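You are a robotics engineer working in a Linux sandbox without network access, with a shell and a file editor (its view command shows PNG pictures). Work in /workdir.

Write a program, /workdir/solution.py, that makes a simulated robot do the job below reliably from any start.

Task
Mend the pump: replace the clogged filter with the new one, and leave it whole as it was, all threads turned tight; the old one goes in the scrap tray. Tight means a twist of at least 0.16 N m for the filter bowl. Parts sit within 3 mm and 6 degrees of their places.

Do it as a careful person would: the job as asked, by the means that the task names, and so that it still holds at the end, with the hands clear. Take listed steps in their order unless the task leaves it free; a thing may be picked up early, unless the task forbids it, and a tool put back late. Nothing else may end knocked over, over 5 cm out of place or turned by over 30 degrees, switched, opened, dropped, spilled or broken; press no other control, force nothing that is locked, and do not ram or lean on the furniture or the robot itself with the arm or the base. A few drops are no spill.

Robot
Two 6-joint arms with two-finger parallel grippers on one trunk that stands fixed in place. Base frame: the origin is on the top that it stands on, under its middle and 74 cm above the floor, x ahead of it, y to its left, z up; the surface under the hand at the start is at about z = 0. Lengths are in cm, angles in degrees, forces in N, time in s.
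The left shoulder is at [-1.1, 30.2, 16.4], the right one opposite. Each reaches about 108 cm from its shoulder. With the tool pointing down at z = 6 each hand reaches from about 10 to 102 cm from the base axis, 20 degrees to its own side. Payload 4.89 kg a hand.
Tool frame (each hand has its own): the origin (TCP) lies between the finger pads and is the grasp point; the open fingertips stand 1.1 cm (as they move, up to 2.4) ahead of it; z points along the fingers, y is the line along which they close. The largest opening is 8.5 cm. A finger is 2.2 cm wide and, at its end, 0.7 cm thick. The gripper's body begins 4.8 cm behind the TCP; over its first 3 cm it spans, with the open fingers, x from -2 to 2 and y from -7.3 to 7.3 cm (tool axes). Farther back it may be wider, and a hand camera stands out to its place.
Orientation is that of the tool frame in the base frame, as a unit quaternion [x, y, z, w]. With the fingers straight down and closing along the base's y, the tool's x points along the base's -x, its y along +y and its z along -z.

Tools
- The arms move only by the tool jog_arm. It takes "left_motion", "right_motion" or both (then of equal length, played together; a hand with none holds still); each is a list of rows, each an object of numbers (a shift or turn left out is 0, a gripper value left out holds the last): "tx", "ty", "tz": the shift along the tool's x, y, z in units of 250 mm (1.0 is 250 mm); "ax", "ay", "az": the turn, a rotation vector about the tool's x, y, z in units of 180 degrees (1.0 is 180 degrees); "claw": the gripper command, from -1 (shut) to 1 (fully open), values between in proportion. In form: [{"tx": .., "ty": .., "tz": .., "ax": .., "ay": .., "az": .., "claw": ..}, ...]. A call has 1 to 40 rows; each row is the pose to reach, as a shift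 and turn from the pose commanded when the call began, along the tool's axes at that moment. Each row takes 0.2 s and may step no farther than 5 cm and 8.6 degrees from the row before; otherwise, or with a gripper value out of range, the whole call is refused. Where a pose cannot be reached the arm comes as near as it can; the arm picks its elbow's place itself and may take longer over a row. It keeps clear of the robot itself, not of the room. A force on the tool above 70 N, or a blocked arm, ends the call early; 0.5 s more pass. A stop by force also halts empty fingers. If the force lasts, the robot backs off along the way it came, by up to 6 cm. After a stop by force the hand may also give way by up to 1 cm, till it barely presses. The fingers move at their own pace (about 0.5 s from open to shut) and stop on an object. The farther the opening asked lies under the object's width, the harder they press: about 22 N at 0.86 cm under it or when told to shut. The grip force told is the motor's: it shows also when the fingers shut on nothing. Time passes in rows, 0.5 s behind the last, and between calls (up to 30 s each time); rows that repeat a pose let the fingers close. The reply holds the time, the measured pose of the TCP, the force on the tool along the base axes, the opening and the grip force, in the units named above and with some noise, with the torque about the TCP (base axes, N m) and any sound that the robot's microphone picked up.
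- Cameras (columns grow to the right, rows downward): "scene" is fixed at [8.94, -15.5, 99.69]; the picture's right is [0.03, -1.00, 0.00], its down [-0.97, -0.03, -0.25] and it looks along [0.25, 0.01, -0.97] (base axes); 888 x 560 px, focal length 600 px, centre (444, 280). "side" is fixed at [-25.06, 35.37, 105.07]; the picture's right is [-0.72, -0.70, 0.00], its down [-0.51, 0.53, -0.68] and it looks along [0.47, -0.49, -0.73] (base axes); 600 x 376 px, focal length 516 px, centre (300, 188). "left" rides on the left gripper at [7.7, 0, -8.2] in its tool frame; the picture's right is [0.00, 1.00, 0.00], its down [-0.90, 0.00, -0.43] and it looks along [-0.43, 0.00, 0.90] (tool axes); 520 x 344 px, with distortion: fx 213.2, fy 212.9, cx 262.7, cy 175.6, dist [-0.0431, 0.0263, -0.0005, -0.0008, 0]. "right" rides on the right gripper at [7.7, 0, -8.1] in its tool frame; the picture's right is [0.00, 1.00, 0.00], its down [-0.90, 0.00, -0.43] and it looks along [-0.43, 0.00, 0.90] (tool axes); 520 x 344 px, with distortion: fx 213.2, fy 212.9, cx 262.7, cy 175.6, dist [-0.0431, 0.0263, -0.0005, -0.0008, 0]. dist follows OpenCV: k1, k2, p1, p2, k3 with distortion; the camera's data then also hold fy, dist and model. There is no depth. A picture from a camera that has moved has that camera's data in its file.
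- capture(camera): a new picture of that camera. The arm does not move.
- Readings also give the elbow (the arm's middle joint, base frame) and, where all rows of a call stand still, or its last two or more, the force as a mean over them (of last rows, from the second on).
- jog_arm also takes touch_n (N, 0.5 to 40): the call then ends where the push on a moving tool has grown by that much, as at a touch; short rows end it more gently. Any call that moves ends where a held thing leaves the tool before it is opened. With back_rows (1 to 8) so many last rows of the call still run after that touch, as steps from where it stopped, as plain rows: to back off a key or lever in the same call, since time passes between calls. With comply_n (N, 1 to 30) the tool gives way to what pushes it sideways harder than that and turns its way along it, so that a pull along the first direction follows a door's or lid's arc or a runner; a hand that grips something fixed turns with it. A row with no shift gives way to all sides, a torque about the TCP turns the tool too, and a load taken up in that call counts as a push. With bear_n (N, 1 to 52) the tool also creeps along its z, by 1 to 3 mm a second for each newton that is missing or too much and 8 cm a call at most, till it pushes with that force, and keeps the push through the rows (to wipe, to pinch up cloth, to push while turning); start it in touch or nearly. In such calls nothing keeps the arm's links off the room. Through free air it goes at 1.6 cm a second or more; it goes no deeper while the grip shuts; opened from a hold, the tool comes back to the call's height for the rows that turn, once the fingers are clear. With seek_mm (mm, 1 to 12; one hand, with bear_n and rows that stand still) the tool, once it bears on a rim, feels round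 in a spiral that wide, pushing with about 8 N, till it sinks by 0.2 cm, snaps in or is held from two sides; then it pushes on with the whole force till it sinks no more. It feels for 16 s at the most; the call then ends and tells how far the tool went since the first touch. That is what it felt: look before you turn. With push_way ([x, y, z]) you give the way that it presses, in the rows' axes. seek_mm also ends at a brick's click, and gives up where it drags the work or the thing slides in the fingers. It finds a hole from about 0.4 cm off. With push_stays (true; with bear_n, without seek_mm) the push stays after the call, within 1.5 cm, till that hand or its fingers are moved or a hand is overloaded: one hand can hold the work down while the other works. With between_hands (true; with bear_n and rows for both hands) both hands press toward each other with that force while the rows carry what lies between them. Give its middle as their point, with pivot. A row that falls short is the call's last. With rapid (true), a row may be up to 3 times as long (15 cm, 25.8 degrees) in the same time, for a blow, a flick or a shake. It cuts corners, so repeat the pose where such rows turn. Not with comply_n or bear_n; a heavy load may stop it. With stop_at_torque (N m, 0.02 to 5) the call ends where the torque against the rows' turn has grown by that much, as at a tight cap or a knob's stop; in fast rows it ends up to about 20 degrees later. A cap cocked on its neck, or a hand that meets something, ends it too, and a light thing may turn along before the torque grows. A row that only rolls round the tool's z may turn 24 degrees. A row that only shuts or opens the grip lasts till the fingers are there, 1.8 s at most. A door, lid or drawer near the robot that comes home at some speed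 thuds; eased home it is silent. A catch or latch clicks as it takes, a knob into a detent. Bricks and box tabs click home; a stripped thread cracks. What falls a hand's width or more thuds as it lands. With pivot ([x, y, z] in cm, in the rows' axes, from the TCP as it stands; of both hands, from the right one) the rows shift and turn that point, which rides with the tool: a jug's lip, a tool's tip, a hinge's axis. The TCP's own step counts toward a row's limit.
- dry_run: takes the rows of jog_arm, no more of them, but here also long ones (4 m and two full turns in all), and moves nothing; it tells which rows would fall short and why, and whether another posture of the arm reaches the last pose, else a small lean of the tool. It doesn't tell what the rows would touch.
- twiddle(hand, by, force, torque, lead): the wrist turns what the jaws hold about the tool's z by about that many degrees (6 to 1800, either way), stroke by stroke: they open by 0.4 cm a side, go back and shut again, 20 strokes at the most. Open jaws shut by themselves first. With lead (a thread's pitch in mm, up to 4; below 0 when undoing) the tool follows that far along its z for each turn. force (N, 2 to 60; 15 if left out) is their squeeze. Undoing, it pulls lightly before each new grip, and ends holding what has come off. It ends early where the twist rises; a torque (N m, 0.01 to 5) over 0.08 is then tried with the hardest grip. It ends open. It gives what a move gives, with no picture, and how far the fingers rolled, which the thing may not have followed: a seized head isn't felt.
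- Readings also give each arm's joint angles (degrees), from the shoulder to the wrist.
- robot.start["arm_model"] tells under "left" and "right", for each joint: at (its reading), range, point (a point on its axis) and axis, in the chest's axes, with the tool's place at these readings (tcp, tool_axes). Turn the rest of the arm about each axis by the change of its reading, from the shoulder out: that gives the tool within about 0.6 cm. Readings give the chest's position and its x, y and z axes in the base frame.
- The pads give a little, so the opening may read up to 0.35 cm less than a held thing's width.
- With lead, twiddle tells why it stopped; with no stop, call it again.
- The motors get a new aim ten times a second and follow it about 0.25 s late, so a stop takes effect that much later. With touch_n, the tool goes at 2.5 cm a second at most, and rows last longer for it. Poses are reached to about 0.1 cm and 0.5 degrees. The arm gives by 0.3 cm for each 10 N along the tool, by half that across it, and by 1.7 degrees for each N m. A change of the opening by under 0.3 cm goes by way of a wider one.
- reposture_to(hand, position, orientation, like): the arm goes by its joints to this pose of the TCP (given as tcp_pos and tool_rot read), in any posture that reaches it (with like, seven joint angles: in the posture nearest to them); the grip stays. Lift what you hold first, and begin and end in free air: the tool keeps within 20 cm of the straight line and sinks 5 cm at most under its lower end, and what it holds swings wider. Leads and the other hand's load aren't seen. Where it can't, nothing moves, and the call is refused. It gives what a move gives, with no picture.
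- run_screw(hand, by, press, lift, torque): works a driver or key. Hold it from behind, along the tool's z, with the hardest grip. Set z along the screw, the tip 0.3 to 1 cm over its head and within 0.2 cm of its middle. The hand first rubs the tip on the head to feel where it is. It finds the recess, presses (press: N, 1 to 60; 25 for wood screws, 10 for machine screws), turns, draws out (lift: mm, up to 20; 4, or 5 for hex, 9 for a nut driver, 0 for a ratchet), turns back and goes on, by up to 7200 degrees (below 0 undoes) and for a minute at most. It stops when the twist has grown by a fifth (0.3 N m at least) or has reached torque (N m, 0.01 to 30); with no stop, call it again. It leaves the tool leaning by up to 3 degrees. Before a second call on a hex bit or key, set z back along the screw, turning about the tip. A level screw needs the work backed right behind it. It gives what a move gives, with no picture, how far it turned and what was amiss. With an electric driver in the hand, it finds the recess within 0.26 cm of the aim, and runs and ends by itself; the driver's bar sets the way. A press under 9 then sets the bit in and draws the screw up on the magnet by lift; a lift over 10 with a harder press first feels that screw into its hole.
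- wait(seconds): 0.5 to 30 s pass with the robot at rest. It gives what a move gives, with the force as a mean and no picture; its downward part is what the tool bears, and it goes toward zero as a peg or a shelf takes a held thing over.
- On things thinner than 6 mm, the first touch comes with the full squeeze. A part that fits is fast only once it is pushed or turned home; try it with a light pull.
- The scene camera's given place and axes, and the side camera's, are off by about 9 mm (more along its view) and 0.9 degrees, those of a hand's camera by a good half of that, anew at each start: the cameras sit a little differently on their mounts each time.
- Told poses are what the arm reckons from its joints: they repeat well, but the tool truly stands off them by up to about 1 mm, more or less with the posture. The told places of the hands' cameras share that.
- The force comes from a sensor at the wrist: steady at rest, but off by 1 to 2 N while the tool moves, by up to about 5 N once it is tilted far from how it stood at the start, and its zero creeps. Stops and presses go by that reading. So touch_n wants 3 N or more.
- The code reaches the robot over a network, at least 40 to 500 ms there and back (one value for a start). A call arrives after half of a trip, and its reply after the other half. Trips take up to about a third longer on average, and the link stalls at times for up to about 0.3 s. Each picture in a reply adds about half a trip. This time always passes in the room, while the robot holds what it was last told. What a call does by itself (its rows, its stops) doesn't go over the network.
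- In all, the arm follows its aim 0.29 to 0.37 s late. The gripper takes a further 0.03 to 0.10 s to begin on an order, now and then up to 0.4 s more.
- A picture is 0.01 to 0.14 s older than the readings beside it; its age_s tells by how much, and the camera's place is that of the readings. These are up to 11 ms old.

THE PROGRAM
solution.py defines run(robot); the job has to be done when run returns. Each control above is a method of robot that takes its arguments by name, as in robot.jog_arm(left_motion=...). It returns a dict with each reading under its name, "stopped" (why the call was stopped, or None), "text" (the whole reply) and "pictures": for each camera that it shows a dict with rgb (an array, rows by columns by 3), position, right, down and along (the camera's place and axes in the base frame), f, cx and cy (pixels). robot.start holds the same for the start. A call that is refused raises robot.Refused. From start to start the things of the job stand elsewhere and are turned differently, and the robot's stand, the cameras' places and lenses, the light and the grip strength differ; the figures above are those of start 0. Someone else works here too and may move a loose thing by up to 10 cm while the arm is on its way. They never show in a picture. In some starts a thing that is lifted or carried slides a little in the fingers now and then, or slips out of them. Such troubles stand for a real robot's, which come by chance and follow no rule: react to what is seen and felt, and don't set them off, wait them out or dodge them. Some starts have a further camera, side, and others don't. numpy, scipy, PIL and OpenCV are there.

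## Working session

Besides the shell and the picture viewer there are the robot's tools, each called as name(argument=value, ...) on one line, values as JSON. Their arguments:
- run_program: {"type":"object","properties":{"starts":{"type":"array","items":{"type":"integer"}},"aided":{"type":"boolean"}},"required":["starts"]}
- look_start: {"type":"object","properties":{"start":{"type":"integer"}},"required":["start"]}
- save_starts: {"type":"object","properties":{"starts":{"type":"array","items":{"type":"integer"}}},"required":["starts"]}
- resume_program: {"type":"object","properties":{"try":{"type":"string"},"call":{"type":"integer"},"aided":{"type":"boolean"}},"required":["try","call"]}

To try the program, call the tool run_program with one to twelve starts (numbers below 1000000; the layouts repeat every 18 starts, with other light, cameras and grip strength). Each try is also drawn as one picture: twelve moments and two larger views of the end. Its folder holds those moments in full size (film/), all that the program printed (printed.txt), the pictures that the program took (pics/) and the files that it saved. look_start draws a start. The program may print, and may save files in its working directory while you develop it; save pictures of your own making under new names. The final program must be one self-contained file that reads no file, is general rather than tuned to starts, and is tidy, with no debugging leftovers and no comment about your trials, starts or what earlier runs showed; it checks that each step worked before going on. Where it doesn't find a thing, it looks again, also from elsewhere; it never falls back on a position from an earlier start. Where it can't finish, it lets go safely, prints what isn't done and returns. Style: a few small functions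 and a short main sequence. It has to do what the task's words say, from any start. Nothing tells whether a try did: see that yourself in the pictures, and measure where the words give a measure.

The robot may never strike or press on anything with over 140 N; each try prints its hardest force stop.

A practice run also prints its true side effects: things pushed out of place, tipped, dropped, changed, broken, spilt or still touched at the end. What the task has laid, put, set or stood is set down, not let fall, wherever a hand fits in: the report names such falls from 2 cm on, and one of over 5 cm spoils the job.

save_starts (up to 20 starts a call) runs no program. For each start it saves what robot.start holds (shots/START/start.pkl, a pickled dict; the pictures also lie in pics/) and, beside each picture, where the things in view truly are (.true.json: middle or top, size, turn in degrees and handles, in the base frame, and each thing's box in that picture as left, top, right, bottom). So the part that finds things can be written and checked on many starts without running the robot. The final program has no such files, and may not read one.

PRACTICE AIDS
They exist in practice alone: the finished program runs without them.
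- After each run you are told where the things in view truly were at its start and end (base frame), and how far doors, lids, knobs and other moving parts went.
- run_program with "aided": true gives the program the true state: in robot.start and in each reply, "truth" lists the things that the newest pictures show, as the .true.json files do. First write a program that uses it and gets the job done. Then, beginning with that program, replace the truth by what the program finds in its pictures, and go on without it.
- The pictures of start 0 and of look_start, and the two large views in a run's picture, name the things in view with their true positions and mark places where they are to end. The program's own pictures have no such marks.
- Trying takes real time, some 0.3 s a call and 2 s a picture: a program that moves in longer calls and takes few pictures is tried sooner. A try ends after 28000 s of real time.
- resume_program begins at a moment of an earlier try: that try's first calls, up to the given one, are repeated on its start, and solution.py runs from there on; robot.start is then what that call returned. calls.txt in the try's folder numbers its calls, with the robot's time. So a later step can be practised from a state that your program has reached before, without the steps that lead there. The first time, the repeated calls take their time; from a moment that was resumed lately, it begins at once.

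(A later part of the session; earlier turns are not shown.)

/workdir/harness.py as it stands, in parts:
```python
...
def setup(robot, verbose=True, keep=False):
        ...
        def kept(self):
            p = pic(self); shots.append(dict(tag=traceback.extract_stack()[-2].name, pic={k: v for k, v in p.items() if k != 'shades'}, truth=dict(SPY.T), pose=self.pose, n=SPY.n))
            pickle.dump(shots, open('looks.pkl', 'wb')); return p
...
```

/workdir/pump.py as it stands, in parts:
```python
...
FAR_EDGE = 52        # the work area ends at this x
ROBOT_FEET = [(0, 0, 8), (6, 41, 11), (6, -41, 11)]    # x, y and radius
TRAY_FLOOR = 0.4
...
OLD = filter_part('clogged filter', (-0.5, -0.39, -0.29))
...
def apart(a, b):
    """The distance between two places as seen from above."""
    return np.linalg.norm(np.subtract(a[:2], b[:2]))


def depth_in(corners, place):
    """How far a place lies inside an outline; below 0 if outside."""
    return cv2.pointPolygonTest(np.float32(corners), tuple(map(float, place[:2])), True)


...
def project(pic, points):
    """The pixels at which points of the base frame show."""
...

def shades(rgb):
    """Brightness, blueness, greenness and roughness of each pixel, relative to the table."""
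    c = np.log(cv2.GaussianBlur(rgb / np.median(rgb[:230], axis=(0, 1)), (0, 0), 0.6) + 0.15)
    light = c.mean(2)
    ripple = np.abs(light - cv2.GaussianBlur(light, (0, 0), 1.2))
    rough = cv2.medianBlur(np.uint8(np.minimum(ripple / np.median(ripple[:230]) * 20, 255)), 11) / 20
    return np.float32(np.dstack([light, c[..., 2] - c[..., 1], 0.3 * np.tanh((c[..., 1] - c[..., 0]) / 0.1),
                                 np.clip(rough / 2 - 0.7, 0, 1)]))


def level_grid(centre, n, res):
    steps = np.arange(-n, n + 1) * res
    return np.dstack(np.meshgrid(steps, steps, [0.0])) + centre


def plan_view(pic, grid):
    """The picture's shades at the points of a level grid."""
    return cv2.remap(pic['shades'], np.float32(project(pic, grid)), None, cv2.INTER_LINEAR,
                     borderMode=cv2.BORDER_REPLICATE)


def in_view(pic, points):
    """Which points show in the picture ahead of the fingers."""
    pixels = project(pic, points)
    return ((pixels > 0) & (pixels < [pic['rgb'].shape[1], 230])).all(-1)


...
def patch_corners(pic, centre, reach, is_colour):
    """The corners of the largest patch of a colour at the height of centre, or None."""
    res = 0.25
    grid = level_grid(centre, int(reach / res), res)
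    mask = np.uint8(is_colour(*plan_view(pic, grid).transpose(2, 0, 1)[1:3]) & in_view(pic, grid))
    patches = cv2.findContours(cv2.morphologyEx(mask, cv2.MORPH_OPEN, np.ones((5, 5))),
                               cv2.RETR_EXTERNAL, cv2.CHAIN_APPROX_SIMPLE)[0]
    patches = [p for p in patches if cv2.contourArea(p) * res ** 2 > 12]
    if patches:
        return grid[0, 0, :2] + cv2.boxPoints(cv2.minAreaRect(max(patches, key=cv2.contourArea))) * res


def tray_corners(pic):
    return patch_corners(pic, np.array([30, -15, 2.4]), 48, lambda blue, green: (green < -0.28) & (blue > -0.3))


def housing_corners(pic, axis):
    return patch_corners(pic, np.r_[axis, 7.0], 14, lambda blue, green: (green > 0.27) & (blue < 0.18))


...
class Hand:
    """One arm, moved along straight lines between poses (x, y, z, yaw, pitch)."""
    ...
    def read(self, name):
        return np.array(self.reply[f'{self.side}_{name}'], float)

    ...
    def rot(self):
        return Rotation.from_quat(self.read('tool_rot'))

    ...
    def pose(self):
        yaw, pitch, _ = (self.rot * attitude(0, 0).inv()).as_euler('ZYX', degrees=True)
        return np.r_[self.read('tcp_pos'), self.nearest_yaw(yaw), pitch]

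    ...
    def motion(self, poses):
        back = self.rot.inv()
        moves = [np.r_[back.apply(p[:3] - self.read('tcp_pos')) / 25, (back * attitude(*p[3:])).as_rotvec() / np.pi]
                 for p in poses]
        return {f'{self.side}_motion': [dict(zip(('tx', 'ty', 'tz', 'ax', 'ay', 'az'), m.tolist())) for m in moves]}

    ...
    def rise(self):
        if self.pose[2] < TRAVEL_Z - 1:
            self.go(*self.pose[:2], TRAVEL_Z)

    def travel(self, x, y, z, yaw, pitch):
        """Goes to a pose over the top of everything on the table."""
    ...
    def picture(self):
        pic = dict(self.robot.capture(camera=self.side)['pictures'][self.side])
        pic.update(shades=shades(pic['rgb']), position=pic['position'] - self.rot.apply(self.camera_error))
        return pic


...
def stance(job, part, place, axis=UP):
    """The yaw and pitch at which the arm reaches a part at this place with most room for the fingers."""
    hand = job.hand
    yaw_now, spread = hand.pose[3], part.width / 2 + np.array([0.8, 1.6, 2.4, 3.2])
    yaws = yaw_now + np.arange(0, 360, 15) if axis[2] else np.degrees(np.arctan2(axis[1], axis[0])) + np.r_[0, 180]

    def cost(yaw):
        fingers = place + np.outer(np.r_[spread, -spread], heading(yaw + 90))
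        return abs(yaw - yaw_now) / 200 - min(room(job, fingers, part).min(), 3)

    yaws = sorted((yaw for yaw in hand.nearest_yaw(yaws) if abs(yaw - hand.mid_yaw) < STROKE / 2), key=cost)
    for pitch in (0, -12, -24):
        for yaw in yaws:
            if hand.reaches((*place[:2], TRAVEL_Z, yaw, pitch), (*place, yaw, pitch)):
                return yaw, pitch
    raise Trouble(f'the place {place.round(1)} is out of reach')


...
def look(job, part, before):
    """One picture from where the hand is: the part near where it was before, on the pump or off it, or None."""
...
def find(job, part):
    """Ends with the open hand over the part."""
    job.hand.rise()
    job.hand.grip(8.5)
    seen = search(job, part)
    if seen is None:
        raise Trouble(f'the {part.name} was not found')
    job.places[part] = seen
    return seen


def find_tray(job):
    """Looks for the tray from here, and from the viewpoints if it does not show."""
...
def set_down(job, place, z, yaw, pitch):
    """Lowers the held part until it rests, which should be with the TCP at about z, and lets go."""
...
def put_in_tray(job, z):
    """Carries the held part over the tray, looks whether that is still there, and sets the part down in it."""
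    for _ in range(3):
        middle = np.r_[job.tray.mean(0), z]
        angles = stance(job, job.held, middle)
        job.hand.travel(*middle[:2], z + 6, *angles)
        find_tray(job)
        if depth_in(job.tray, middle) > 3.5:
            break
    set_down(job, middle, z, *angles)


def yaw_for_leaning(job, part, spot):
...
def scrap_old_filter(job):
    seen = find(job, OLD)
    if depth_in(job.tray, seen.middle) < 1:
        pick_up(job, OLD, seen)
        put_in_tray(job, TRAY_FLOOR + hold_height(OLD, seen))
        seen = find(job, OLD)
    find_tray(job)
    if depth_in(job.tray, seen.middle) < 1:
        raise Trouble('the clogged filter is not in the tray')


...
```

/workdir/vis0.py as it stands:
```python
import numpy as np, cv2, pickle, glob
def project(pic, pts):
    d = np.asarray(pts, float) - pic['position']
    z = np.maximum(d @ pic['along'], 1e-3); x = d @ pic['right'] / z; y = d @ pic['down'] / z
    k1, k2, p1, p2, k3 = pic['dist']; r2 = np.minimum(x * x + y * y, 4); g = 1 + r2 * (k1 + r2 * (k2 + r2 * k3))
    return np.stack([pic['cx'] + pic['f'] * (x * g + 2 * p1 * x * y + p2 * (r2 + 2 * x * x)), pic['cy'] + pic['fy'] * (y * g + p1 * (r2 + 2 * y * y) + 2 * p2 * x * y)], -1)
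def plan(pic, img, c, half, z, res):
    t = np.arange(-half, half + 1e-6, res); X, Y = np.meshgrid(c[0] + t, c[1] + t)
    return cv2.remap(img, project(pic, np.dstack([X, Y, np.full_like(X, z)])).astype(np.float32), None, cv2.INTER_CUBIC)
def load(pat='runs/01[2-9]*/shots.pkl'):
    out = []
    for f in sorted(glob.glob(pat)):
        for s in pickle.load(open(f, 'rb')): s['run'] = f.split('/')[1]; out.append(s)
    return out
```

View /workdir/runs/026_start22/film.png

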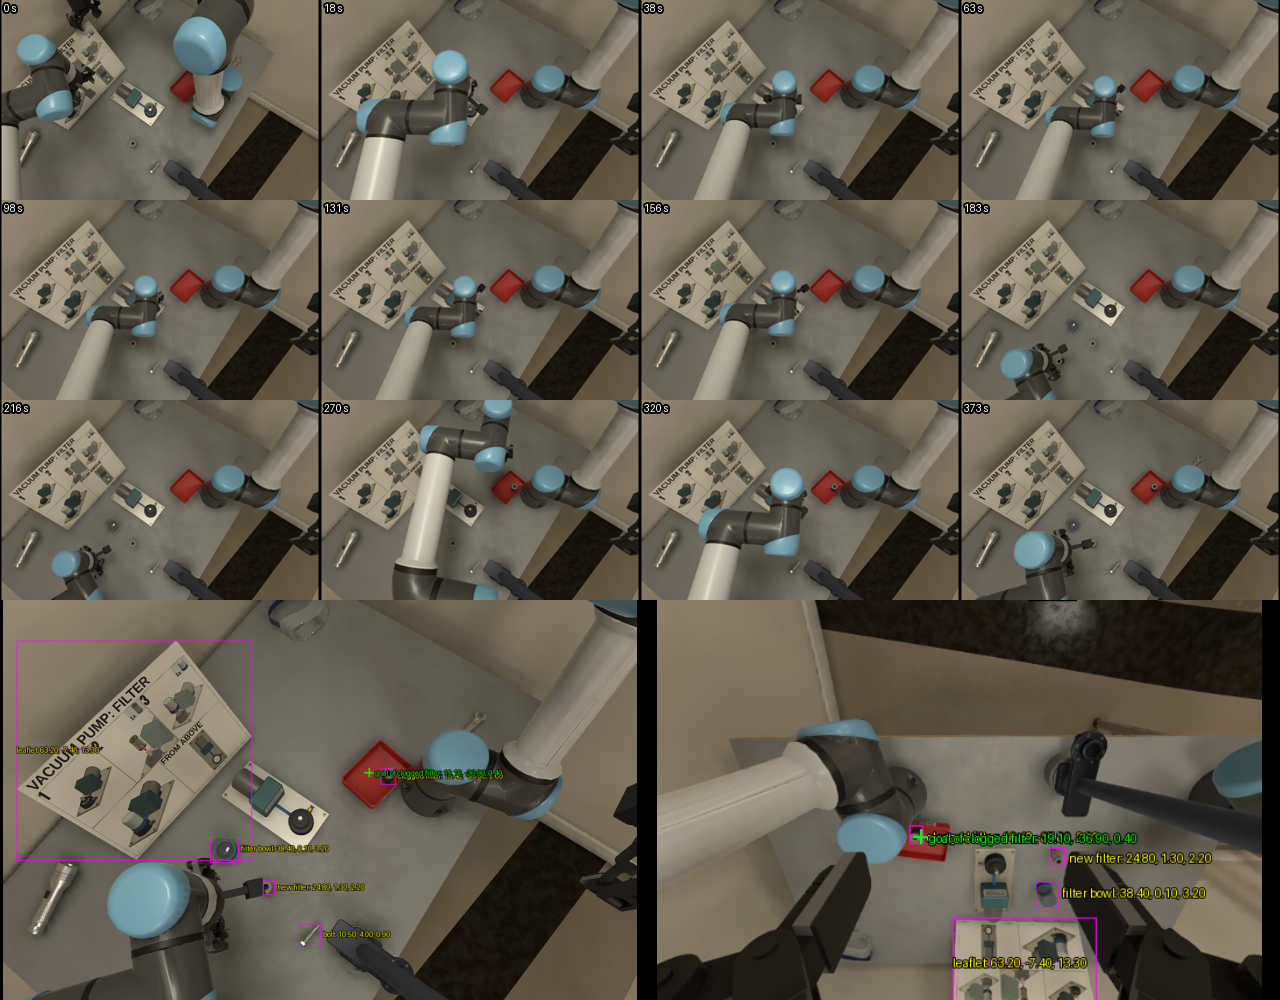

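```bash
cd /workdir; cmp pump.py solution.py; ls runs/026_start22/pics | head -50; awk '{ if ($4!=p) {printf "\n%s:%s:%s", $1,$2,$4; n=0} else n++; if(n>0) printf "."; p=$4}' runs/026_start22/calls.txt | tr '\n' ' ' | cut -c1-3500
```

```text
000_left.json
000_left.png
000_right.json
000_right.png
000_scene.json
000_scene.png
000_side.json
000_side.png
013_left.json
013_left.png
014_left.json
014_left.png
018_left.json
018_left.png
021_left.json
021_left.png
030_left.json
030_left.png
035_left.json
035_left.png
081_left.json
081_left.png
086_left.json
086_left.png
157_left.json
157_left.png
161_left.json
161_left.png
229_left.json
229_left.png
234_left.json
234_left.png
291_left.json
291_left.png
318_left.json
318_left.png
322_left.json
322_left.png
325_left.json
325_left.png
328_left.json
328_left.png
332_left.json
332_left.png
335_left.json
335_left.png
368_left.json
368_left.png
371_left.json
371_left.png
 1:1.5:jog_arm...... 8:15.9:dry_run 9:18.2:jog_arm 10:18.3:capture. 12:22.3:jog_arm. 14:24.3:capture 15:30.1:jog_arm 16:30.2:capture 17:32.6:jog_arm.... 22:40.5:dry_run 23:41.6:jog_arm 24:41.7:capture 25:43.0:jog_arm.. 28:45.9:capture 29:49.1:jog_arm....................... 53:135.7:dry_run 54:137.0:jog_arm...... 61:148.4:dry_run 62:150.7:jog_arm 63:150.7:capture 64:152.1:jog_arm.. 67:156.3:capture 68:159.5:jog_arm.. 71:162.9:dry_run...................................................... 126:168.8:jog_arm...... 133:181.5:dry_run 134:182.6:jog_arm 135:182.7:capture 136:184.0:jog_arm.. 139:188.2:capture 140:191.5:jog_arm.. 143:195.2:dry_run...................................................... 198:200.7:jog_arm.... 203:208.8:dry_run 204:209.9:jog_arm 205:209.9:capture 206:211.4:jog_arm.. 209:215.7:capture 210:218.8:jog_arm.. 213:222.2:dry_run................................................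 262:227.5:jog_arm.. 265:234.7:capture 266:235.9:jog_arm.... 271:244.1:dry_run.................. 290:248.1:jog_arm 291:248.1:capture 292:248.6:dry_run 293:253.7:jog_arm 294:253.8:capture 295:256.7:dry_run 296:259.0:jog_arm 297:259.1:capture 298:261.0:dry_run 299:264.1:jog_arm 300:264.2:capture 301:265.9:dry_run 302:269.6:jog_arm 303:269.6:capture 304:271.1:dry_run 305:275.0:jog_arm 306:275.0:capture 307:277.0:dry_run 308:277.9:jog_arm 309:278.0:dry_run........................... 337:286.0:jog_arm 338:286.1:capture 339:286.6:dry_run 340:291.1:jog_arm 341:291.1:capture 342:294.1:dry_run 343:296.4:jog_arm 344:296.5:capture 345:298.5:dry_run 346:301.6:jog_arm 347:301.7:capture 348:303.9:dry_run 349:307.6:jog_arm 350:307.7:capture 351:309.1:dry_run..................... 373:315.4:jog_arm 374:315.5:capture 375:315.9:dry_run.... 380:319.7:jog_arm 381:319.8:capture 382:322.6:dry_run 383:325.3:jog_arm. 385:326.6:capture 386:327.1:dry_run...... 393:328.8:jog_arm.. 396:331.9:capture 397:333.6:jog_arm. 399:334.6:dry_run................... 419:339.2:jog_arm 420:339.3:capture 421:339.8:dry_run 422:345.3:jog_arm 423:345.4:capture 424:347.8:dry_run 425:350.1:jog_arm 426:350.2:capture 427:352.2:dry_run 428:355.3:jog_arm 429:355.4:capture 430:357.4:dry_run 431:361.1:jog_arm 432:361.1:capture 433:362.8:dry_run......................................................... 491:371.2:jog_arm 492:371.3:capture 493:373.4:dry_run
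```

```bash
cd /workdir && cat > solution.py <<'E'
import sys
sys.path.insert(0, '/workdir')
import pump, numpy as np
np.set_printoptions(precision=2, suppress=True, linewidth=200)
def run(robot):
    robot.start = robot.wait(seconds=0.5)
    h = pump.Hand(robot, 'left'); o = pump.Hand(robot, 'right')
    h.mid_yaw = h.pose[3] - h.read('joint angles')[-1]
    print(h.pose, h.read('joint angles'), h.mid_yaw, o.pose, o.read('joint angles'), o.read('elbow'))
    def text(*goals):
        here = h.pose
        corners = np.array([(*here[:2], max(here[2], 14.2), *here[3:]), *goals])
        way = [p for a, b in zip(corners, corners[1:]) for p in np.linspace(a, b, 5)[1:]]
        return robot.dry_run(**h.motion(way))['text']
    for yaw in (-150, -60, 30):
        print(yaw, text((19.9, -37.1, 14.2, yaw, 0), (19.9, -37.1, 4.1, yaw, 0))[:700])
    for x, y in ((19.9, -37.1), (22, -37), (22, -35)):
        for pitch in (0, -12, -24, 12, 24):
            print(x, y, f'{pitch:4d}', ''.join('#' if 'every row is in reach' in text((x, y, 14.2, yaw, pitch), (x, y, 4.1, yaw, pitch)) else '.' for yaw in range(-195, 91, 15)))
E
python3 - <<'E'
import json,glob
for f in sorted(glob.glob('/workdir/shots/0/pics/*scene.true.json'))[:1]:
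    for t in json.load(open(f)) if isinstance(json.load(open(f)),list) else json.load(open(f)).values(): 
        print(str(t)[:260])
E
```

```text
0.0
[{'name': 'new filter', 'centre': [27.6, -3.3, 2.2], 'size': [2.8, 2.8, 4.4], 'yaw': -149.0, 'tilt': 0, 'foot_top_z': [0.0, 4.4], 'box': [349, 304, 369, 325]}, {'name': 'filter bowl', 'centre': [27.5, -16.0, 6.2], 'size': [5.3, 5.2, 6.3], 'yaw': -90.0, 'tilt':
```

resume_program(try="026_start22", call=70, aided=true)

```text
start 22: the program ran to its end; ended at 188 s after 304 calls; force stops 0; side effects: pump clogged is still touched; picture: runs/027_start22/film.png
truly, at the start (base frame, cm): new filter middle [24.8, 1.3, 2.2], turned -135.0 degrees; filter bowl middle [27.5, -16.0, 6.2], turned -90.0 degrees; clogged filter middle [27.5, -16.0, 6.1], turned -90.0 degrees; pump scrap top [19.9, -37.1, 0.4], turned -98.0 degrees; leaflet middle [63.2, -7.4, 13.3], turned -94.0 degrees; safety goggles middle [64.5, -66.0, 3.7], turned -100.0 degrees
truly, at the end (base frame, cm): new filter middle [24.8, 1.3, 2.2], turned -135.0 degrees; filter bowl middle [38.4, 0.1, 3.2], turned -61.0 degrees; clogged filter middle [27.3, -15.9, 8.1], turned -91.0 degrees; pump scrap top [19.9, -37.1, 0.4], turned -98.0 degrees; scrap tray middle [19.9, -37.1, 1.6], turned -98.0 degrees; bolt middle [10.5, 4.0, 0.9], turned -98.0 degrees; leaflet middle [63.2, -7.4, 13.3], turned -94.0 degrees
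[ 27.3  -15.92   9.61  68.24   0.35] [ 57.2  24.1   0.   99.  123.2  89.7 125.5] -57.261576143172164 [-11.97 -24.96  51.94   0.     0.11] [103.8 -29.8   0.   84.2  54.6  90.  103.8] [ 10.31 -62.71  53.31]
-150 left hand would fall short: row 4, 5, 6, 7, 8 (row 4: joint 6 at its end (1 is at the shoulder); short by 2.0 cm and 104.0 degrees; another posture of the arm reaches the last pose)
-60 every row is in reach
30 left hand would fall short: row 5, 6, 7, 8 (row 5: the arm would meet the other arm; short by 0.6 cm and 0.0 degrees; no clear posture reaches the last pose from here; it does with the tool turned by [-7.0, 13.0, 0.0] degrees about the base axes)
19.9 -37.1    0 ......######.....###
19.9 -37.1  -12 ......####.#.....##.
19.9 -37.1  -24 ......###...........
19.9 -37.1   12 ......#.#####...####
19.9 -37.1   24 ..........##########
22 -37    0 ......#######...####
22 -37  -12 ......#######....###
22 -37  -24 ......######.....#..
22 -37   12 ......##############
22 -37   24 ...........#########
22 -35    0 ......########..####
22 -35  -12 ......#######....###
22 -35  -24 ......#######....###
22 -35   12 ......##############
22 -35   24 ......##############
```

```bash
cd /workdir && cat > my/tray22.py <<'E'
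import sys, json, cv2, numpy as np
sys.path.insert(0, '/workdir')
import pump
np.set_printoptions(precision=2, suppress=True)
def load(stem):
    j = json.load(open(stem + '.json'))
    rgb = cv2.imread(stem + '.png')[..., ::-1]
    c = j.get('camera', j)
    pic = {k: (np.array(v) if isinstance(v, list) else v) for k, v in c.items()}
    pic['rgb'] = rgb; pic['shades'] = pump.shades(rgb)
    return pic
if __name__ == '__main__':
    ims = []
    for n in sys.argv[2:]:
        stem = f'/workdir/runs/{sys.argv[1]}/pics/{n}_left'
        pic = load(stem)
        c = pump.tray_corners(pic)
        im = pic['rgb'][..., ::-1].copy()
        if c is not None:
            print(n, c.mean(0), np.linalg.norm(np.diff(c[:3], axis=0), axis=1), pic['position'])
            cv2.polylines(im, [np.int32(pump.project(pic, np.c_[c, [2.4] * 4]))], True, (0, 255, 0), 1)
        cv2.line(im, (0, 230), (520, 230), (0, 255, 255), 1)
        ims.append(im)
    cv2.imwrite('/workdir/my/tray_a.png', np.hstack(ims))
E
cat runs/026_start22/pics/014_left.json | head -c 600; echo; python3 my/tray22.py 026_start22 014 291; grep -h -A8 '"scrap tray"' shots/0/pics/*scene.true.json | tr -d '\n ' | head -c 400
```

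```text
{"position": [18.07, -11.98, 38.11], "right": [0.0016, 1.0, 0.0008], "down": [0.9028, -0.0018, 0.4303], "along": [0.4303, -0.0001, -0.9028], "f": 213.2, "cx": 262.7, "cy": 175.6, "fy": 212.9, "dist": [-0.0431, 0.0263, -0.0005, -0.0008, 0], "model": "radial", "age_s": 0.025}
014 [ 17.84 -36.49] [15.17 17.71] [ 18.07 -11.98  38.11]
291 [ 18.98 -37.72] [14.24 16.67] [ 21.66 -26.92  14.35]
{"time_s":0.0,"things":[{"name":"newfilter","centre":[27.6,-3.3,2.2],"size":[2.8,2.8,4.4],"yaw":-149.0,"tilt":0,"foot_top_z":[0.0,4.4],"box":[349,304,369,325]},{"name":"filterbowl","centre":[27.5,-16.0,6.2],"size":[5.3,5.2,6.3],"yaw":-90.0,"tilt":0,"foot_top_z":[3.0,9.3],"box":[419,293,452,331]},{"name":"cloggedfilter","centre":[27.5,-16.0,6.1],"size":[2.8,2.8,4.4],"yaw":-90.0,"tilt":0,"foot_top_z
```

View /workdir/my/tray_a.png

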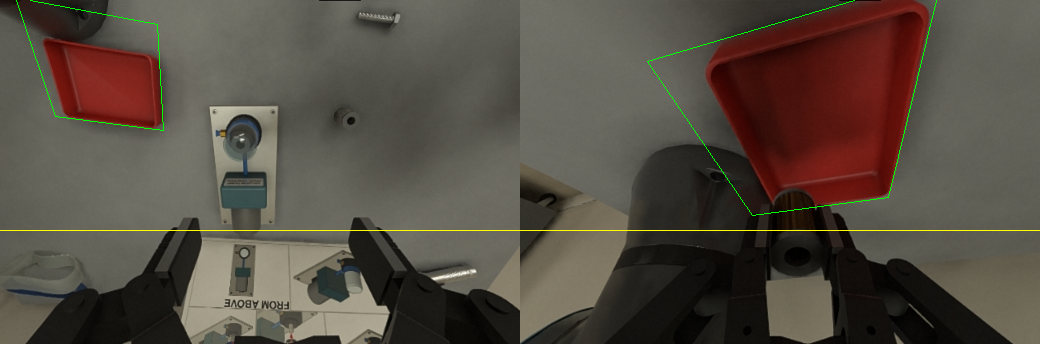

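```bash
cd /workdir && python3 - <<'E'
import json,glob
for s in range(0,18):
    fs=glob.glob(f'/workdir/shots/{s}/pics/*.true.json')
    T={}
    for f in fs:
        for t in json.load(open(f))['things']: T[t['name']]=t
    t=T.get('scrap tray') or T.get('pump scrap')
    print(s, t and (t.get('centre') or t.get('top'), t.get('size'), t['yaw']), T.get('new filter',{}).get('centre'))
E
sed -n 1,40p data.py; ls my | head -50
```

```text
0 ([29.5, -40.7, 1.6], [15.0, 11.0, 3.2], -69.0) [27.6, -3.3, 2.2]
1 ([35.6, -37.5, 1.6], [15.0, 11.0, 3.2], -108.0) [30.4, -24.3, 2.2]
2 ([15.7, -25.7, 0.4], [14.4, 10.4], -90.0) [24.7, 5.3, 2.2]
3 ([29.2, -36.0, 1.6], [15.0, 11.0, 3.2], -77.0) [19.2, -23.0, 2.2]
4 None None
5 ([26.6, -36.8, 0.4], [14.4, 10.4], -111.0) [23.6, -23.8, 2.2]
6 ([36.4, -38.9, 1.6], [15.0, 11.0, 3.2], -97.0) [18.5, -10.6, 2.2]
7 ([38.9, -35.2, 1.6], [15.0, 11.0, 3.2], -78.0) [25.3, 3.4, 2.2]
8 ([29.9, -37.7, 0.4], [14.4, 10.4], -75.0) [19.6, -5.0, 2.2]
9 ([31.3, -36.5, 1.6], [15.0, 11.0, 3.2], -124.0) [19.6, 7.9, 2.2]
10 ([35.2, -37.3, 1.6], [15.0, 11.0, 3.2], -126.0) [14.4, -14.1, 2.2]
11 ([41.6, -35.0, 1.6], [15.0, 11.0, 3.2], -83.0) [21.2, -1.8, 2.2]
12 ([33.0, -37.0, 1.6], [15.0, 11.0, 3.2], -80.0) [27.9, 0.6, 2.2]
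13 ([39.4, -43.1, 1.6], [15.0, 11.0, 3.2], -124.0) [27.5, 10.0, 2.2]
14 ([31.1, -38.5, 1.6], [15.0, 11.0, 3.2], -73.0) [31.0, -1.9, 2.2]
15 ([37.2, -40.9, 1.6], [15.0, 11.0, 3.2], -91.0) [23.1, -0.6, 2.2]
16 ([28.1, -35.9, 1.6], [15.0, 11.0, 3.2], -59.0) [15.4, 5.8, 2.2]
17 ([24.9, -36.6, 1.6], [15.0, 11.0, 3.2], -91.0) [43.3, -28.5, 2.2]
import pickle,glob,numpy as np
from vis0 import load
import pump
def close_looks():
    """All close pictures with truth."""
    out=[]
    for s in load():
        if s['tag'].startswith(('lying','look')): out.append(dict(run=s['run'],tag=s['tag'],pic=s['pic'],truth=s['truth']))
    for f in sorted(glob.glob('runs/01[4-9]*/looks.pkl')+glob.glob('runs/02*/looks.pkl')):
        for s in pickle.load(open(f,'rb')):
            s['run']=f.split('/')[1]; out.append(s)
    return out
a.png
over_00.png
over_01.png
over_02.png
over_03.png
over_04.png
over_05.png
over_06.png
over_07.png
over_08.png
over_09.png
over_10.png
pairs.pkl
pump_v1.py
pump_v2.py
pump_v3.py
sheet0.png
sheet1.png
sheet2.png
tray22.py
tray_a.png
wrapper.py
```

```bash
cd /workdir && cat > my/tray_ev.py <<'E'
import sys, glob, pickle, cv2, numpy as np
sys.path.insert(0, '/workdir'); sys.path.insert(0, '/workdir/my')
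import pump
from tray22 import load
np.set_printoptions(precision=2, suppress=True, linewidth=200)
S = []
for f in sorted(glob.glob('/workdir/runs/01[4-9]*/looks.pkl') + glob.glob('/workdir/runs/02*/looks.pkl')):
    for s in pickle.load(open(f, 'rb')):
        if s['tag'] == 'find_tray':
            t = s['truth'].get('pump scrap')
            if t: S.append((f.split('/')[3], s['pic'], np.array((t.get('top') or t['centre'])[:2]), s['pose'][2]))
for n in ('014', '291'):
    S.append(('s22', load(f'/workdir/runs/026_start22/pics/{n}_left'), np.array([19.9, -37.1]), 30 if n == '014' else 10))
print(len(S))
def corners(pic, thr, z):
    rgb = pic['rgb']
    c = np.float32(np.log(cv2.GaussianBlur(rgb / np.median(rgb[:230], axis=(0, 1)), (0, 0), 0.6) + 0.15))
    grid = pump.level_grid(np.array([30, -15, z]), 192, 0.25)
    r, g, b = cv2.remap(c, np.float32(pump.project(pic, grid)), None, cv2.INTER_LINEAR, borderMode=cv2.BORDER_REPLICATE).transpose(2, 0, 1)
    mask = np.uint8((r - g > thr) & (b - g > -0.3) & pump.in_view(pic, grid))
    P = cv2.findContours(cv2.morphologyEx(mask, cv2.MORPH_OPEN, np.ones((5, 5))), cv2.RETR_EXTERNAL, cv2.CHAIN_APPROX_SIMPLE)[0]
    P = [p for p in P if cv2.contourArea(p) / 16 > 12]
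    if P:
        p = max(P, key=cv2.contourArea)
        m = np.zeros_like(mask); cv2.drawContours(m, [p], 0, 1, -1)
        return grid[0, 0, :2] + cv2.boxPoints(cv2.minAreaRect(p)) * 0.25, np.percentile((r - g)[m > 0], [5, 50])
    return None, None
for thr in (0.168, 0.3, 0.4, 0.5, 0.6):
  for z in (2.4,):
    for name, sel in (('far', lambda h: h > 20), ('near', lambda h: h <= 20)):
        E = []; miss = 0; R = []; Z = []
        for run, pic, t, h in S:
            if not sel(h): continue
            c, red = corners(pic, thr, z)
            if c is None: miss += 1; continue
            E.append(np.linalg.norm(c.mean(0) - t)); R.append(red); Z.append(sorted(np.linalg.norm(np.diff(c[:3], axis=0), axis=1)))
        E = np.array(E); R = np.array(R); Z = np.array(Z)
        print(thr, z, name, len(E), 'miss', miss, 'err', np.percentile(E, [50, 90, 100]), 's22', round(E[-1], 2), 'size', np.percentile(Z, 5, axis=0), np.percentile(Z, 95, axis=0), 'min red', R.min(0))
E
python3 my/tray_ev.py; python3 - <<'E'
import pickle
s=pickle.load(open('/workdir/shots/0/start.pkl','rb'))
m=s['arm_model']
for side in ('left','right'):
    j=m[side]
    print(side, str(j)[:330])
E
```

```text
135
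0.168 2.4 far 48 miss 0 err [0.61 1.26 2.13] s22 2.13 size [11.38 15.28] [14.31 17.36] min red [0.28 0.81]
0.168 2.4 near 87 miss 0 err [0.33 0.56 1.12] s22 1.12 size [11.04 14.76] [12.65 16.82] min red [0.15 0.75]
0.3 2.4 far 48 miss 0 err [0.61 1.26 1.62] s22 1.62 size [11.1  15.02] [13.44 17.04] min red [0.45 0.81]
0.3 2.4 near 87 miss 0 err [0.29 0.56 0.79] s22 0.79 size [10.85 14.58] [12.42 16.68] min red [0.14 0.75]
0.4 2.4 far 48 miss 0 err [0.6  1.25 1.37] s22 1.01 size [10.82 15.  ] [13.21 16.93] min red [0.6  0.81]
0.4 2.4 near 87 miss 0 err [0.29 0.55 0.78] s22 0.78 size [10.77 14.51] [12.36 16.58] min red [0.13 0.76]
0.5 2.4 far 48 miss 0 err [0.65 1.27 1.39] s22 0.99 size [10.77 15.  ] [13.01 16.75] min red [0.65 0.81]
0.5 2.4 near 87 miss 0 err [0.27 0.51 0.78] s22 0.72 size [10.66 14.45] [12.27 16.52] min red [0.13 0.76]
0.6 2.4 far 48 miss 0 err [0.64 1.25 1.39] s22 0.97 size [10.55 14.75] [12.87 16.67] min red [0.67 0.81]
0.6 2.4 near 87 miss 0 err [0.27 0.53 1.83] s22 0.72 size [10.56 14.39] [12.2 16.5] min red [0.12 0.75]
left {'at': [31.22, 24.01, 0.0, 63.78, 87.87, 90.0, 31.13], 'range': [[-170.0, 170.0], [-95.0, 112.0], [0.0, 0.0], [2.0, 164.0], [-66.0, 273.0], [-170.0, 170.0], [-175.0, 175.0]], 'point': [[6.0, 42.0, 0.0], [-1.15, 30.2, 0.0], [-1.15, 30.2, 0.0], [20.43, 32.44, 38.82], [53.93, 12.14, 40.33], [47.35, 1.27, 40.33], [55.91, -3.92, 30.3
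right {'at': [-31.53, -9.3, 0.0, 109.7, 100.47, 90.05, -31.61], 'range': [[-170.0, 170.0], [-95.0, 112.0], [0.0, 0.0], [2.0, 164.0], [-66.0, 273.0], [-170.0, 170.0], [-175.0, 175.0]], 'point': [[6.0, -42.0, 0.0], [13.22, -30.24, 0.0], [13.22, -30.24, 0.0], [0.51, -37.81, 41.95], [33.38, -57.97, 34.87], [40.02, -47.15, 34.87], [48.55, 
```

```bash
cd /workdir && cp pump.py my/pump_v4.py && python3 - <<'E'
s=open('pump.py').read()
def rep(a,b):
    global s
    assert s.count(a)==1,(a,s.count(a))
    s=s.replace(a,b)
rep("ROBOT_FEET = [(0, 0, 8), (6, 41, 11), (6, -41, 11)]    # x, y and radius","ROBOT_FEET = [(0, 0, 8), (6, 42, 9), (6, -42, 9)]    # x, y and radius")
rep('''def shades(rgb):
    """Brightness, blueness, greenness and roughness of each pixel, relative to the table."""
    c = np.log(cv2.GaussianBlur(rgb / np.median(rgb[:230], axis=(0, 1)), (0, 0), 0.6) + 0.15)
''','''def colours(rgb):
    """Red, green and blue of each pixel on a log scale, relative to the table."""
    return np.log(cv2.GaussianBlur(rgb / np.median(rgb[:230], axis=(0, 1)), (0, 0), 0.6) + 0.15)


def shades(rgb):
    """Brightness, blueness, greenness and roughness of each pixel, relative to the table."""
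    c = colours(rgb)
''')
rep('''def plan_view(pic, grid):
    """The picture's shades at the points of a level grid."""
    return cv2.remap(pic['shades'], np.float32''','''def plan_view(pic, grid, layer='shades'):
    """The picture's shades or colours at the points of a level grid."""
    return cv2.remap(pic[layer], np.float32''')
rep("is_colour(*plan_view(pic, grid).transpose(2, 0, 1)[1:3])","is_colour(*plan_view(pic, grid, 'colours').transpose(2, 0, 1))")
rep("lambda blue, green: (green < -0.28) & (blue > -0.3))","lambda r, g, b: (r > g + 0.45) & (b > g - 0.3))")
rep("lambda blue, green: (green > 0.27) & (blue < 0.18))","lambda r, g, b: (g > r + 0.15) & (b < g + 0.18))")
rep('''        pic.update(shades=shades(pic['rgb']), position=pic['position'] - self.rot.apply(self.camera_error))
''','''        pic.update(colours=colours(pic['rgb']), shades=shades(pic['rgb']),
                   position=pic['position'] - self.rot.apply(self.camera_error))
''')
rep("for pitch in (0, -12, -24):","for pitch in (0, -12, 12, -24):")
rep('''    """Carries the held part over the tray, looks whether that is still there, and sets the part down in it."""
    for _ in range(3):
        middle = np.r_[job.tray.mean(0), z]
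        angles = stance(job, job.held, middle)
        job.hand.travel(*middle[:2], z + 6, *angles)
        find_tray(job)
        if depth_in(job.tray, middle) > 3.5:
            break
    set_down(job, middle, z, *angles)
''','''    """Carries the held part over the tray, looks whether that is still there, and sets the part down in it."""
    for _ in range(3):
        middle = job.tray.mean(0)
        spot = np.r_[middle + 1.5 * (job.axis - middle) / apart(job.axis, middle), z]    # easier to reach
        angles = stance(job, job.held, spot)
        job.hand.travel(*spot[:2], z + 6, *angles)
        find_tray(job)
        if depth_in(job.tray, spot) > 3.5:
            break
    set_down(job, spot, z, *angles)
''')
rep('''        seen = find(job, OLD)
    find_tray(job)
''','''        job.hand.rise()
        seen = look(job, OLD, job.places[OLD]) or find(job, OLD)
    find_tray(job)
''')
open('pump.py','w').write(s)
E
awk 'length>120' pump.py
sed -i "s/if k != 'shades'/if k not in ('shades', 'colours')/" harness.py
sed -i "s/pic\['shades'\] = pump.shades(rgb)/pic['shades'] = pump.shades(rgb); pic['colours'] = pump.colours(rgb)/" my/tray22.py
cat > my/cmp_housing.py <<'E'
import sys, glob, pickle, numpy as np
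sys.path.insert(0, '/workdir'); sys.path.insert(0, '/workdir/my')
import pump, pump_v4
D = []
for f in sorted(glob.glob('/workdir/runs/01[4-9]*/looks.pkl') + glob.glob('/workdir/runs/02*/looks.pkl')):
    s = pickle.load(open(f, 'rb'))[0]
    pic = dict(s['pic']); pic['shades'] = pump.shades(pic['rgb']); pic['colours'] = pump.colours(pic['rgb'])
    a, b = pump.housing_corners(pic, (27.5, -16)), pump_v4.housing_corners(pic, (27.5, -16))
    t = pump.tray_corners(pic)
    D.append((np.linalg.norm(a.mean(0) - b.mean(0)), t is None))
print(len(D), np.max(D, axis=0))
E
python3 my/cmp_housing.py; python3 my/tray22.py 026_start22 014 291; cp pump.py solution.py
```

```text
47 [0.125 0.   ]
014 [ 19.66 -36.15] [11.38 16.23] [ 18.07 -11.98  38.11]
291 [ 20.25 -37.73] [11.62 16.08] [ 21.66 -26.92  14.35]
```

run_program(starts=[40,58,108,109,110,111,113,121], aided=false)

```text
start 40: the simulator could not run this start; take another

start 58: the simulator could not run this start; take another

start 108: the program ran to its end; ended at 319 s after 140 calls; force stops 0; side effects: none; picture: runs/028_start108/film.png
truly, at the start (base frame, cm): new filter middle [27.6, -3.3, 2.2], turned -149.0 degrees; filter bowl middle [27.5, -16.0, 6.2], turned -90.0 degrees; clogged filter middle [27.5, -16.0, 6.1], turned -90.0 degrees; pump scrap top [29.5, -40.7, 0.4], turned -69.0 degrees; safety goggles middle [64.5, -66.0, 3.7], turned -100.0 degrees; leaflet middle [63.1, -14.3, 13.3], turned -94.0 degrees; scrap tray middle [29.5, -40.7, 1.6], turned -69.0 degrees
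truly, at the end (base frame, cm): new filter middle [27.5, -16.0, 6.1], turned 105.0 degrees; filter bowl middle [27.5, -16.0, 6.2], turned 25.0 degrees; clogged filter middle [28.6, -38.9, 2.6], turned -106.0 degrees; pump scrap top [29.5, -40.7, 0.4], turned -69.0 degrees; bolt middle [10.5, 4.0, 0.9], turned -98.0 degrees; scrap tray middle [29.5, -40.7, 1.6], turned -69.0 degrees; leaflet middle [63.1, -14.3, 13.3], turned -94.0 degrees
The pump is mended.

start 109: the program ran to its end; ended at 296 s after 139 calls; force stops 0; side effects: none; picture: runs/028_start109/film.png
truly, at the start (base frame, cm): new filter middle [30.4, -24.3, 2.2], turned -99.0 degrees; filter bowl middle [27.5, -16.0, 6.2], turned -90.0 degrees; clogged filter middle [27.5, -16.0, 6.1], turned -90.0 degrees; pump scrap top [35.6, -37.5, 0.4], turned -108.0 degrees; safety goggles middle [64.5, -66.0, 3.7], turned -100.0 degrees; leaflet middle [62.7, -12.2, 13.3], turned -90.0 degrees; scrap tray middle [35.6, -37.5, 1.6], turned -108.0 degrees; bolt middle [10.5, 4.0, 0.9], turned -98.0 degrees
truly, at the end (base frame, cm): new filter middle [27.5, -15.9, 6.1], turned -89.0 degrees; filter bowl middle [27.5, -16.0, 6.2], turned 42.0 degrees; clogged filter middle [35.5, -36.8, 2.6], turned -151.0 degrees; pump scrap top [35.6, -37.5, 0.4], turned -108.0 degrees; bolt middle [10.5, 4.0, 0.9], turned -98.0 degrees; scrap tray middle [35.6, -37.5, 1.6], turned -108.0 degrees; leaflet middle [62.7, -12.2, 13.3], turned -90.0 degrees
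The pump is mended.

start 110: the program ran to its end; ended at 326 s after 137 calls; force stops 0; side effects: none; picture: runs/028_start110/film.png
truly, at the start (base frame, cm): new filter middle [24.7, 5.3, 2.2], turned 20.0 degrees; filter bowl middle [27.5, -16.0, 6.2], turned -90.0 degrees; clogged filter middle [27.5, -16.0, 6.1], turned -90.0 degrees; pump scrap top [15.7, -25.7, 0.4], turned -90.0 degrees; leaflet middle [62.5, -23.5, 13.3], turned -91.0 degrees; safety goggles middle [64.5, -66.0, 3.7], turned -100.0 degrees
truly, at the end (base frame, cm): new filter middle [27.5, -16.0, 6.1], turned -63.0 degrees; filter bowl middle [27.5, -16.0, 6.2], turned 33.0 degrees; clogged filter middle [16.3, -24.8, 2.6], turned -149.0 degrees; pump scrap top [15.7, -25.7, 0.4], turned -90.0 degrees; scrap tray middle [15.7, -25.7, 1.6], turned -90.0 degrees; bolt middle [10.5, 4.0, 0.9], turned -98.0 degrees; leaflet middle [62.5, -23.5, 13.3], turned -91.0 degrees
The pump is mended.

start 111: the program ran to its end; ended at 321 s after 140 calls; force stops 0; side effects: none; picture: runs/028_start111/film.png
truly, at the start (base frame, cm): new filter middle [19.2, -23.0, 2.2], turned -71.0 degrees; filter bowl middle [27.5, -16.0, 6.2], turned -90.0 degrees; clogged filter middle [27.5, -16.0, 6.1], turned -90.0 degrees; pump scrap top [29.2, -36.0, 0.4], turned -77.0 degrees; safety goggles middle [64.5, -66.0, 3.7], turned -100.0 degrees; leaflet middle [64.9, -8.7, 13.3], turned -93.0 degrees; scrap tray middle [29.2, -36.0, 1.6], turned -77.0 degrees
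truly, at the end (base frame, cm): new filter middle [27.6, -16.0, 6.1], turned 178.0 degrees; filter bowl middle [27.5, -16.0, 6.2], turned 35.0 degrees; clogged filter middle [29.4, -35.0, 2.6], turned -135.0 degrees; pump scrap top [29.2, -36.0, 0.4], turned -77.0 degrees; bolt middle [10.5, 4.0, 0.9], turned -98.0 degrees; scrap tray middle [29.2, -36.0, 1.6], turned -77.0 degrees; leaflet middle [64.9, -8.7, 13.3], turned -93.0 degrees
The pump is mended.

start 113: the program ran to its end; ended at 312 s after 147 calls; force stops 0; side effects: none; picture: runs/028_start113/film.png
truly, at the start (base frame, cm): new filter middle [23.6, -23.7, 2.2], turned -32.0 degrees; filter bowl middle [27.5, -16.0, 6.2], turned -90.0 degrees; clogged filter middle [27.5, -16.0, 6.1], turned -90.0 degrees; pump scrap top [26.6, -36.8, 0.4], turned -111.0 degrees; leaflet middle [60.5, -20.6, 13.3], turned -95.0 degrees; scrap tray middle [26.6, -36.8, 1.6], turned -111.0 degrees; safety goggles middle [64.5, -66.0, 3.7], turned -100.0 degrees
truly, at the end (base frame, cm): new filter middle [27.5, -16.1, 6.1], turned -12.0 degrees; filter bowl middle [27.5, -16.0, 6.2], turned -19.0 degrees; clogged filter middle [27.0, -36.1, 2.6], turned -151.0 degrees; pump scrap top [26.6, -36.8, 0.4], turned -111.0 degrees; bolt middle [10.5, 4.0, 0.9], turned -98.0 degrees; scrap tray middle [26.6, -36.8, 1.6], turned -111.0 degrees; leaflet middle [60.5, -20.6, 13.3], turned -95.0 degrees
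The pump is mended.

start 121: the program ran to its end; ended at 306 s after 139 calls; force stops 0; side effects: none; picture: runs/028_start121/film.png
truly, at the start (base frame, cm): new filter middle [27.5, 10.0, 2.2], turned 117.0 degrees; filter bowl middle [27.5, -16.0, 6.2], turned -90.0 degrees; clogged filter middle [27.5, -16.0, 6.1], turned -90.0 degrees; pump scrap top [39.4, -43.1, 0.4], turned -124.0 degrees; safety goggles middle [64.5, -66.0, 3.7], turned -100.0 degrees; leaflet middle [65.3, -21.8, 13.3], turned -91.0 degrees; scrap tray middle [39.4, -43.1, 1.6], turned -124.0 degrees
truly, at the end (base frame, cm): new filter middle [27.4, -16.0, 6.1], turned 70.0 degrees; filter bowl middle [27.5, -16.0, 6.2], turned 35.0 degrees; clogged filter middle [38.3, -41.9, 2.6], turned -179.0 degrees; pump scrap top [39.4, -43.1, 0.4], turned -124.0 degrees; bolt middle [10.5, 4.0, 0.9], turned -98.0 degrees; scrap tray middle [39.4, -43.1, 1.6], turned -124.0 degrees
The pump is mended.
```

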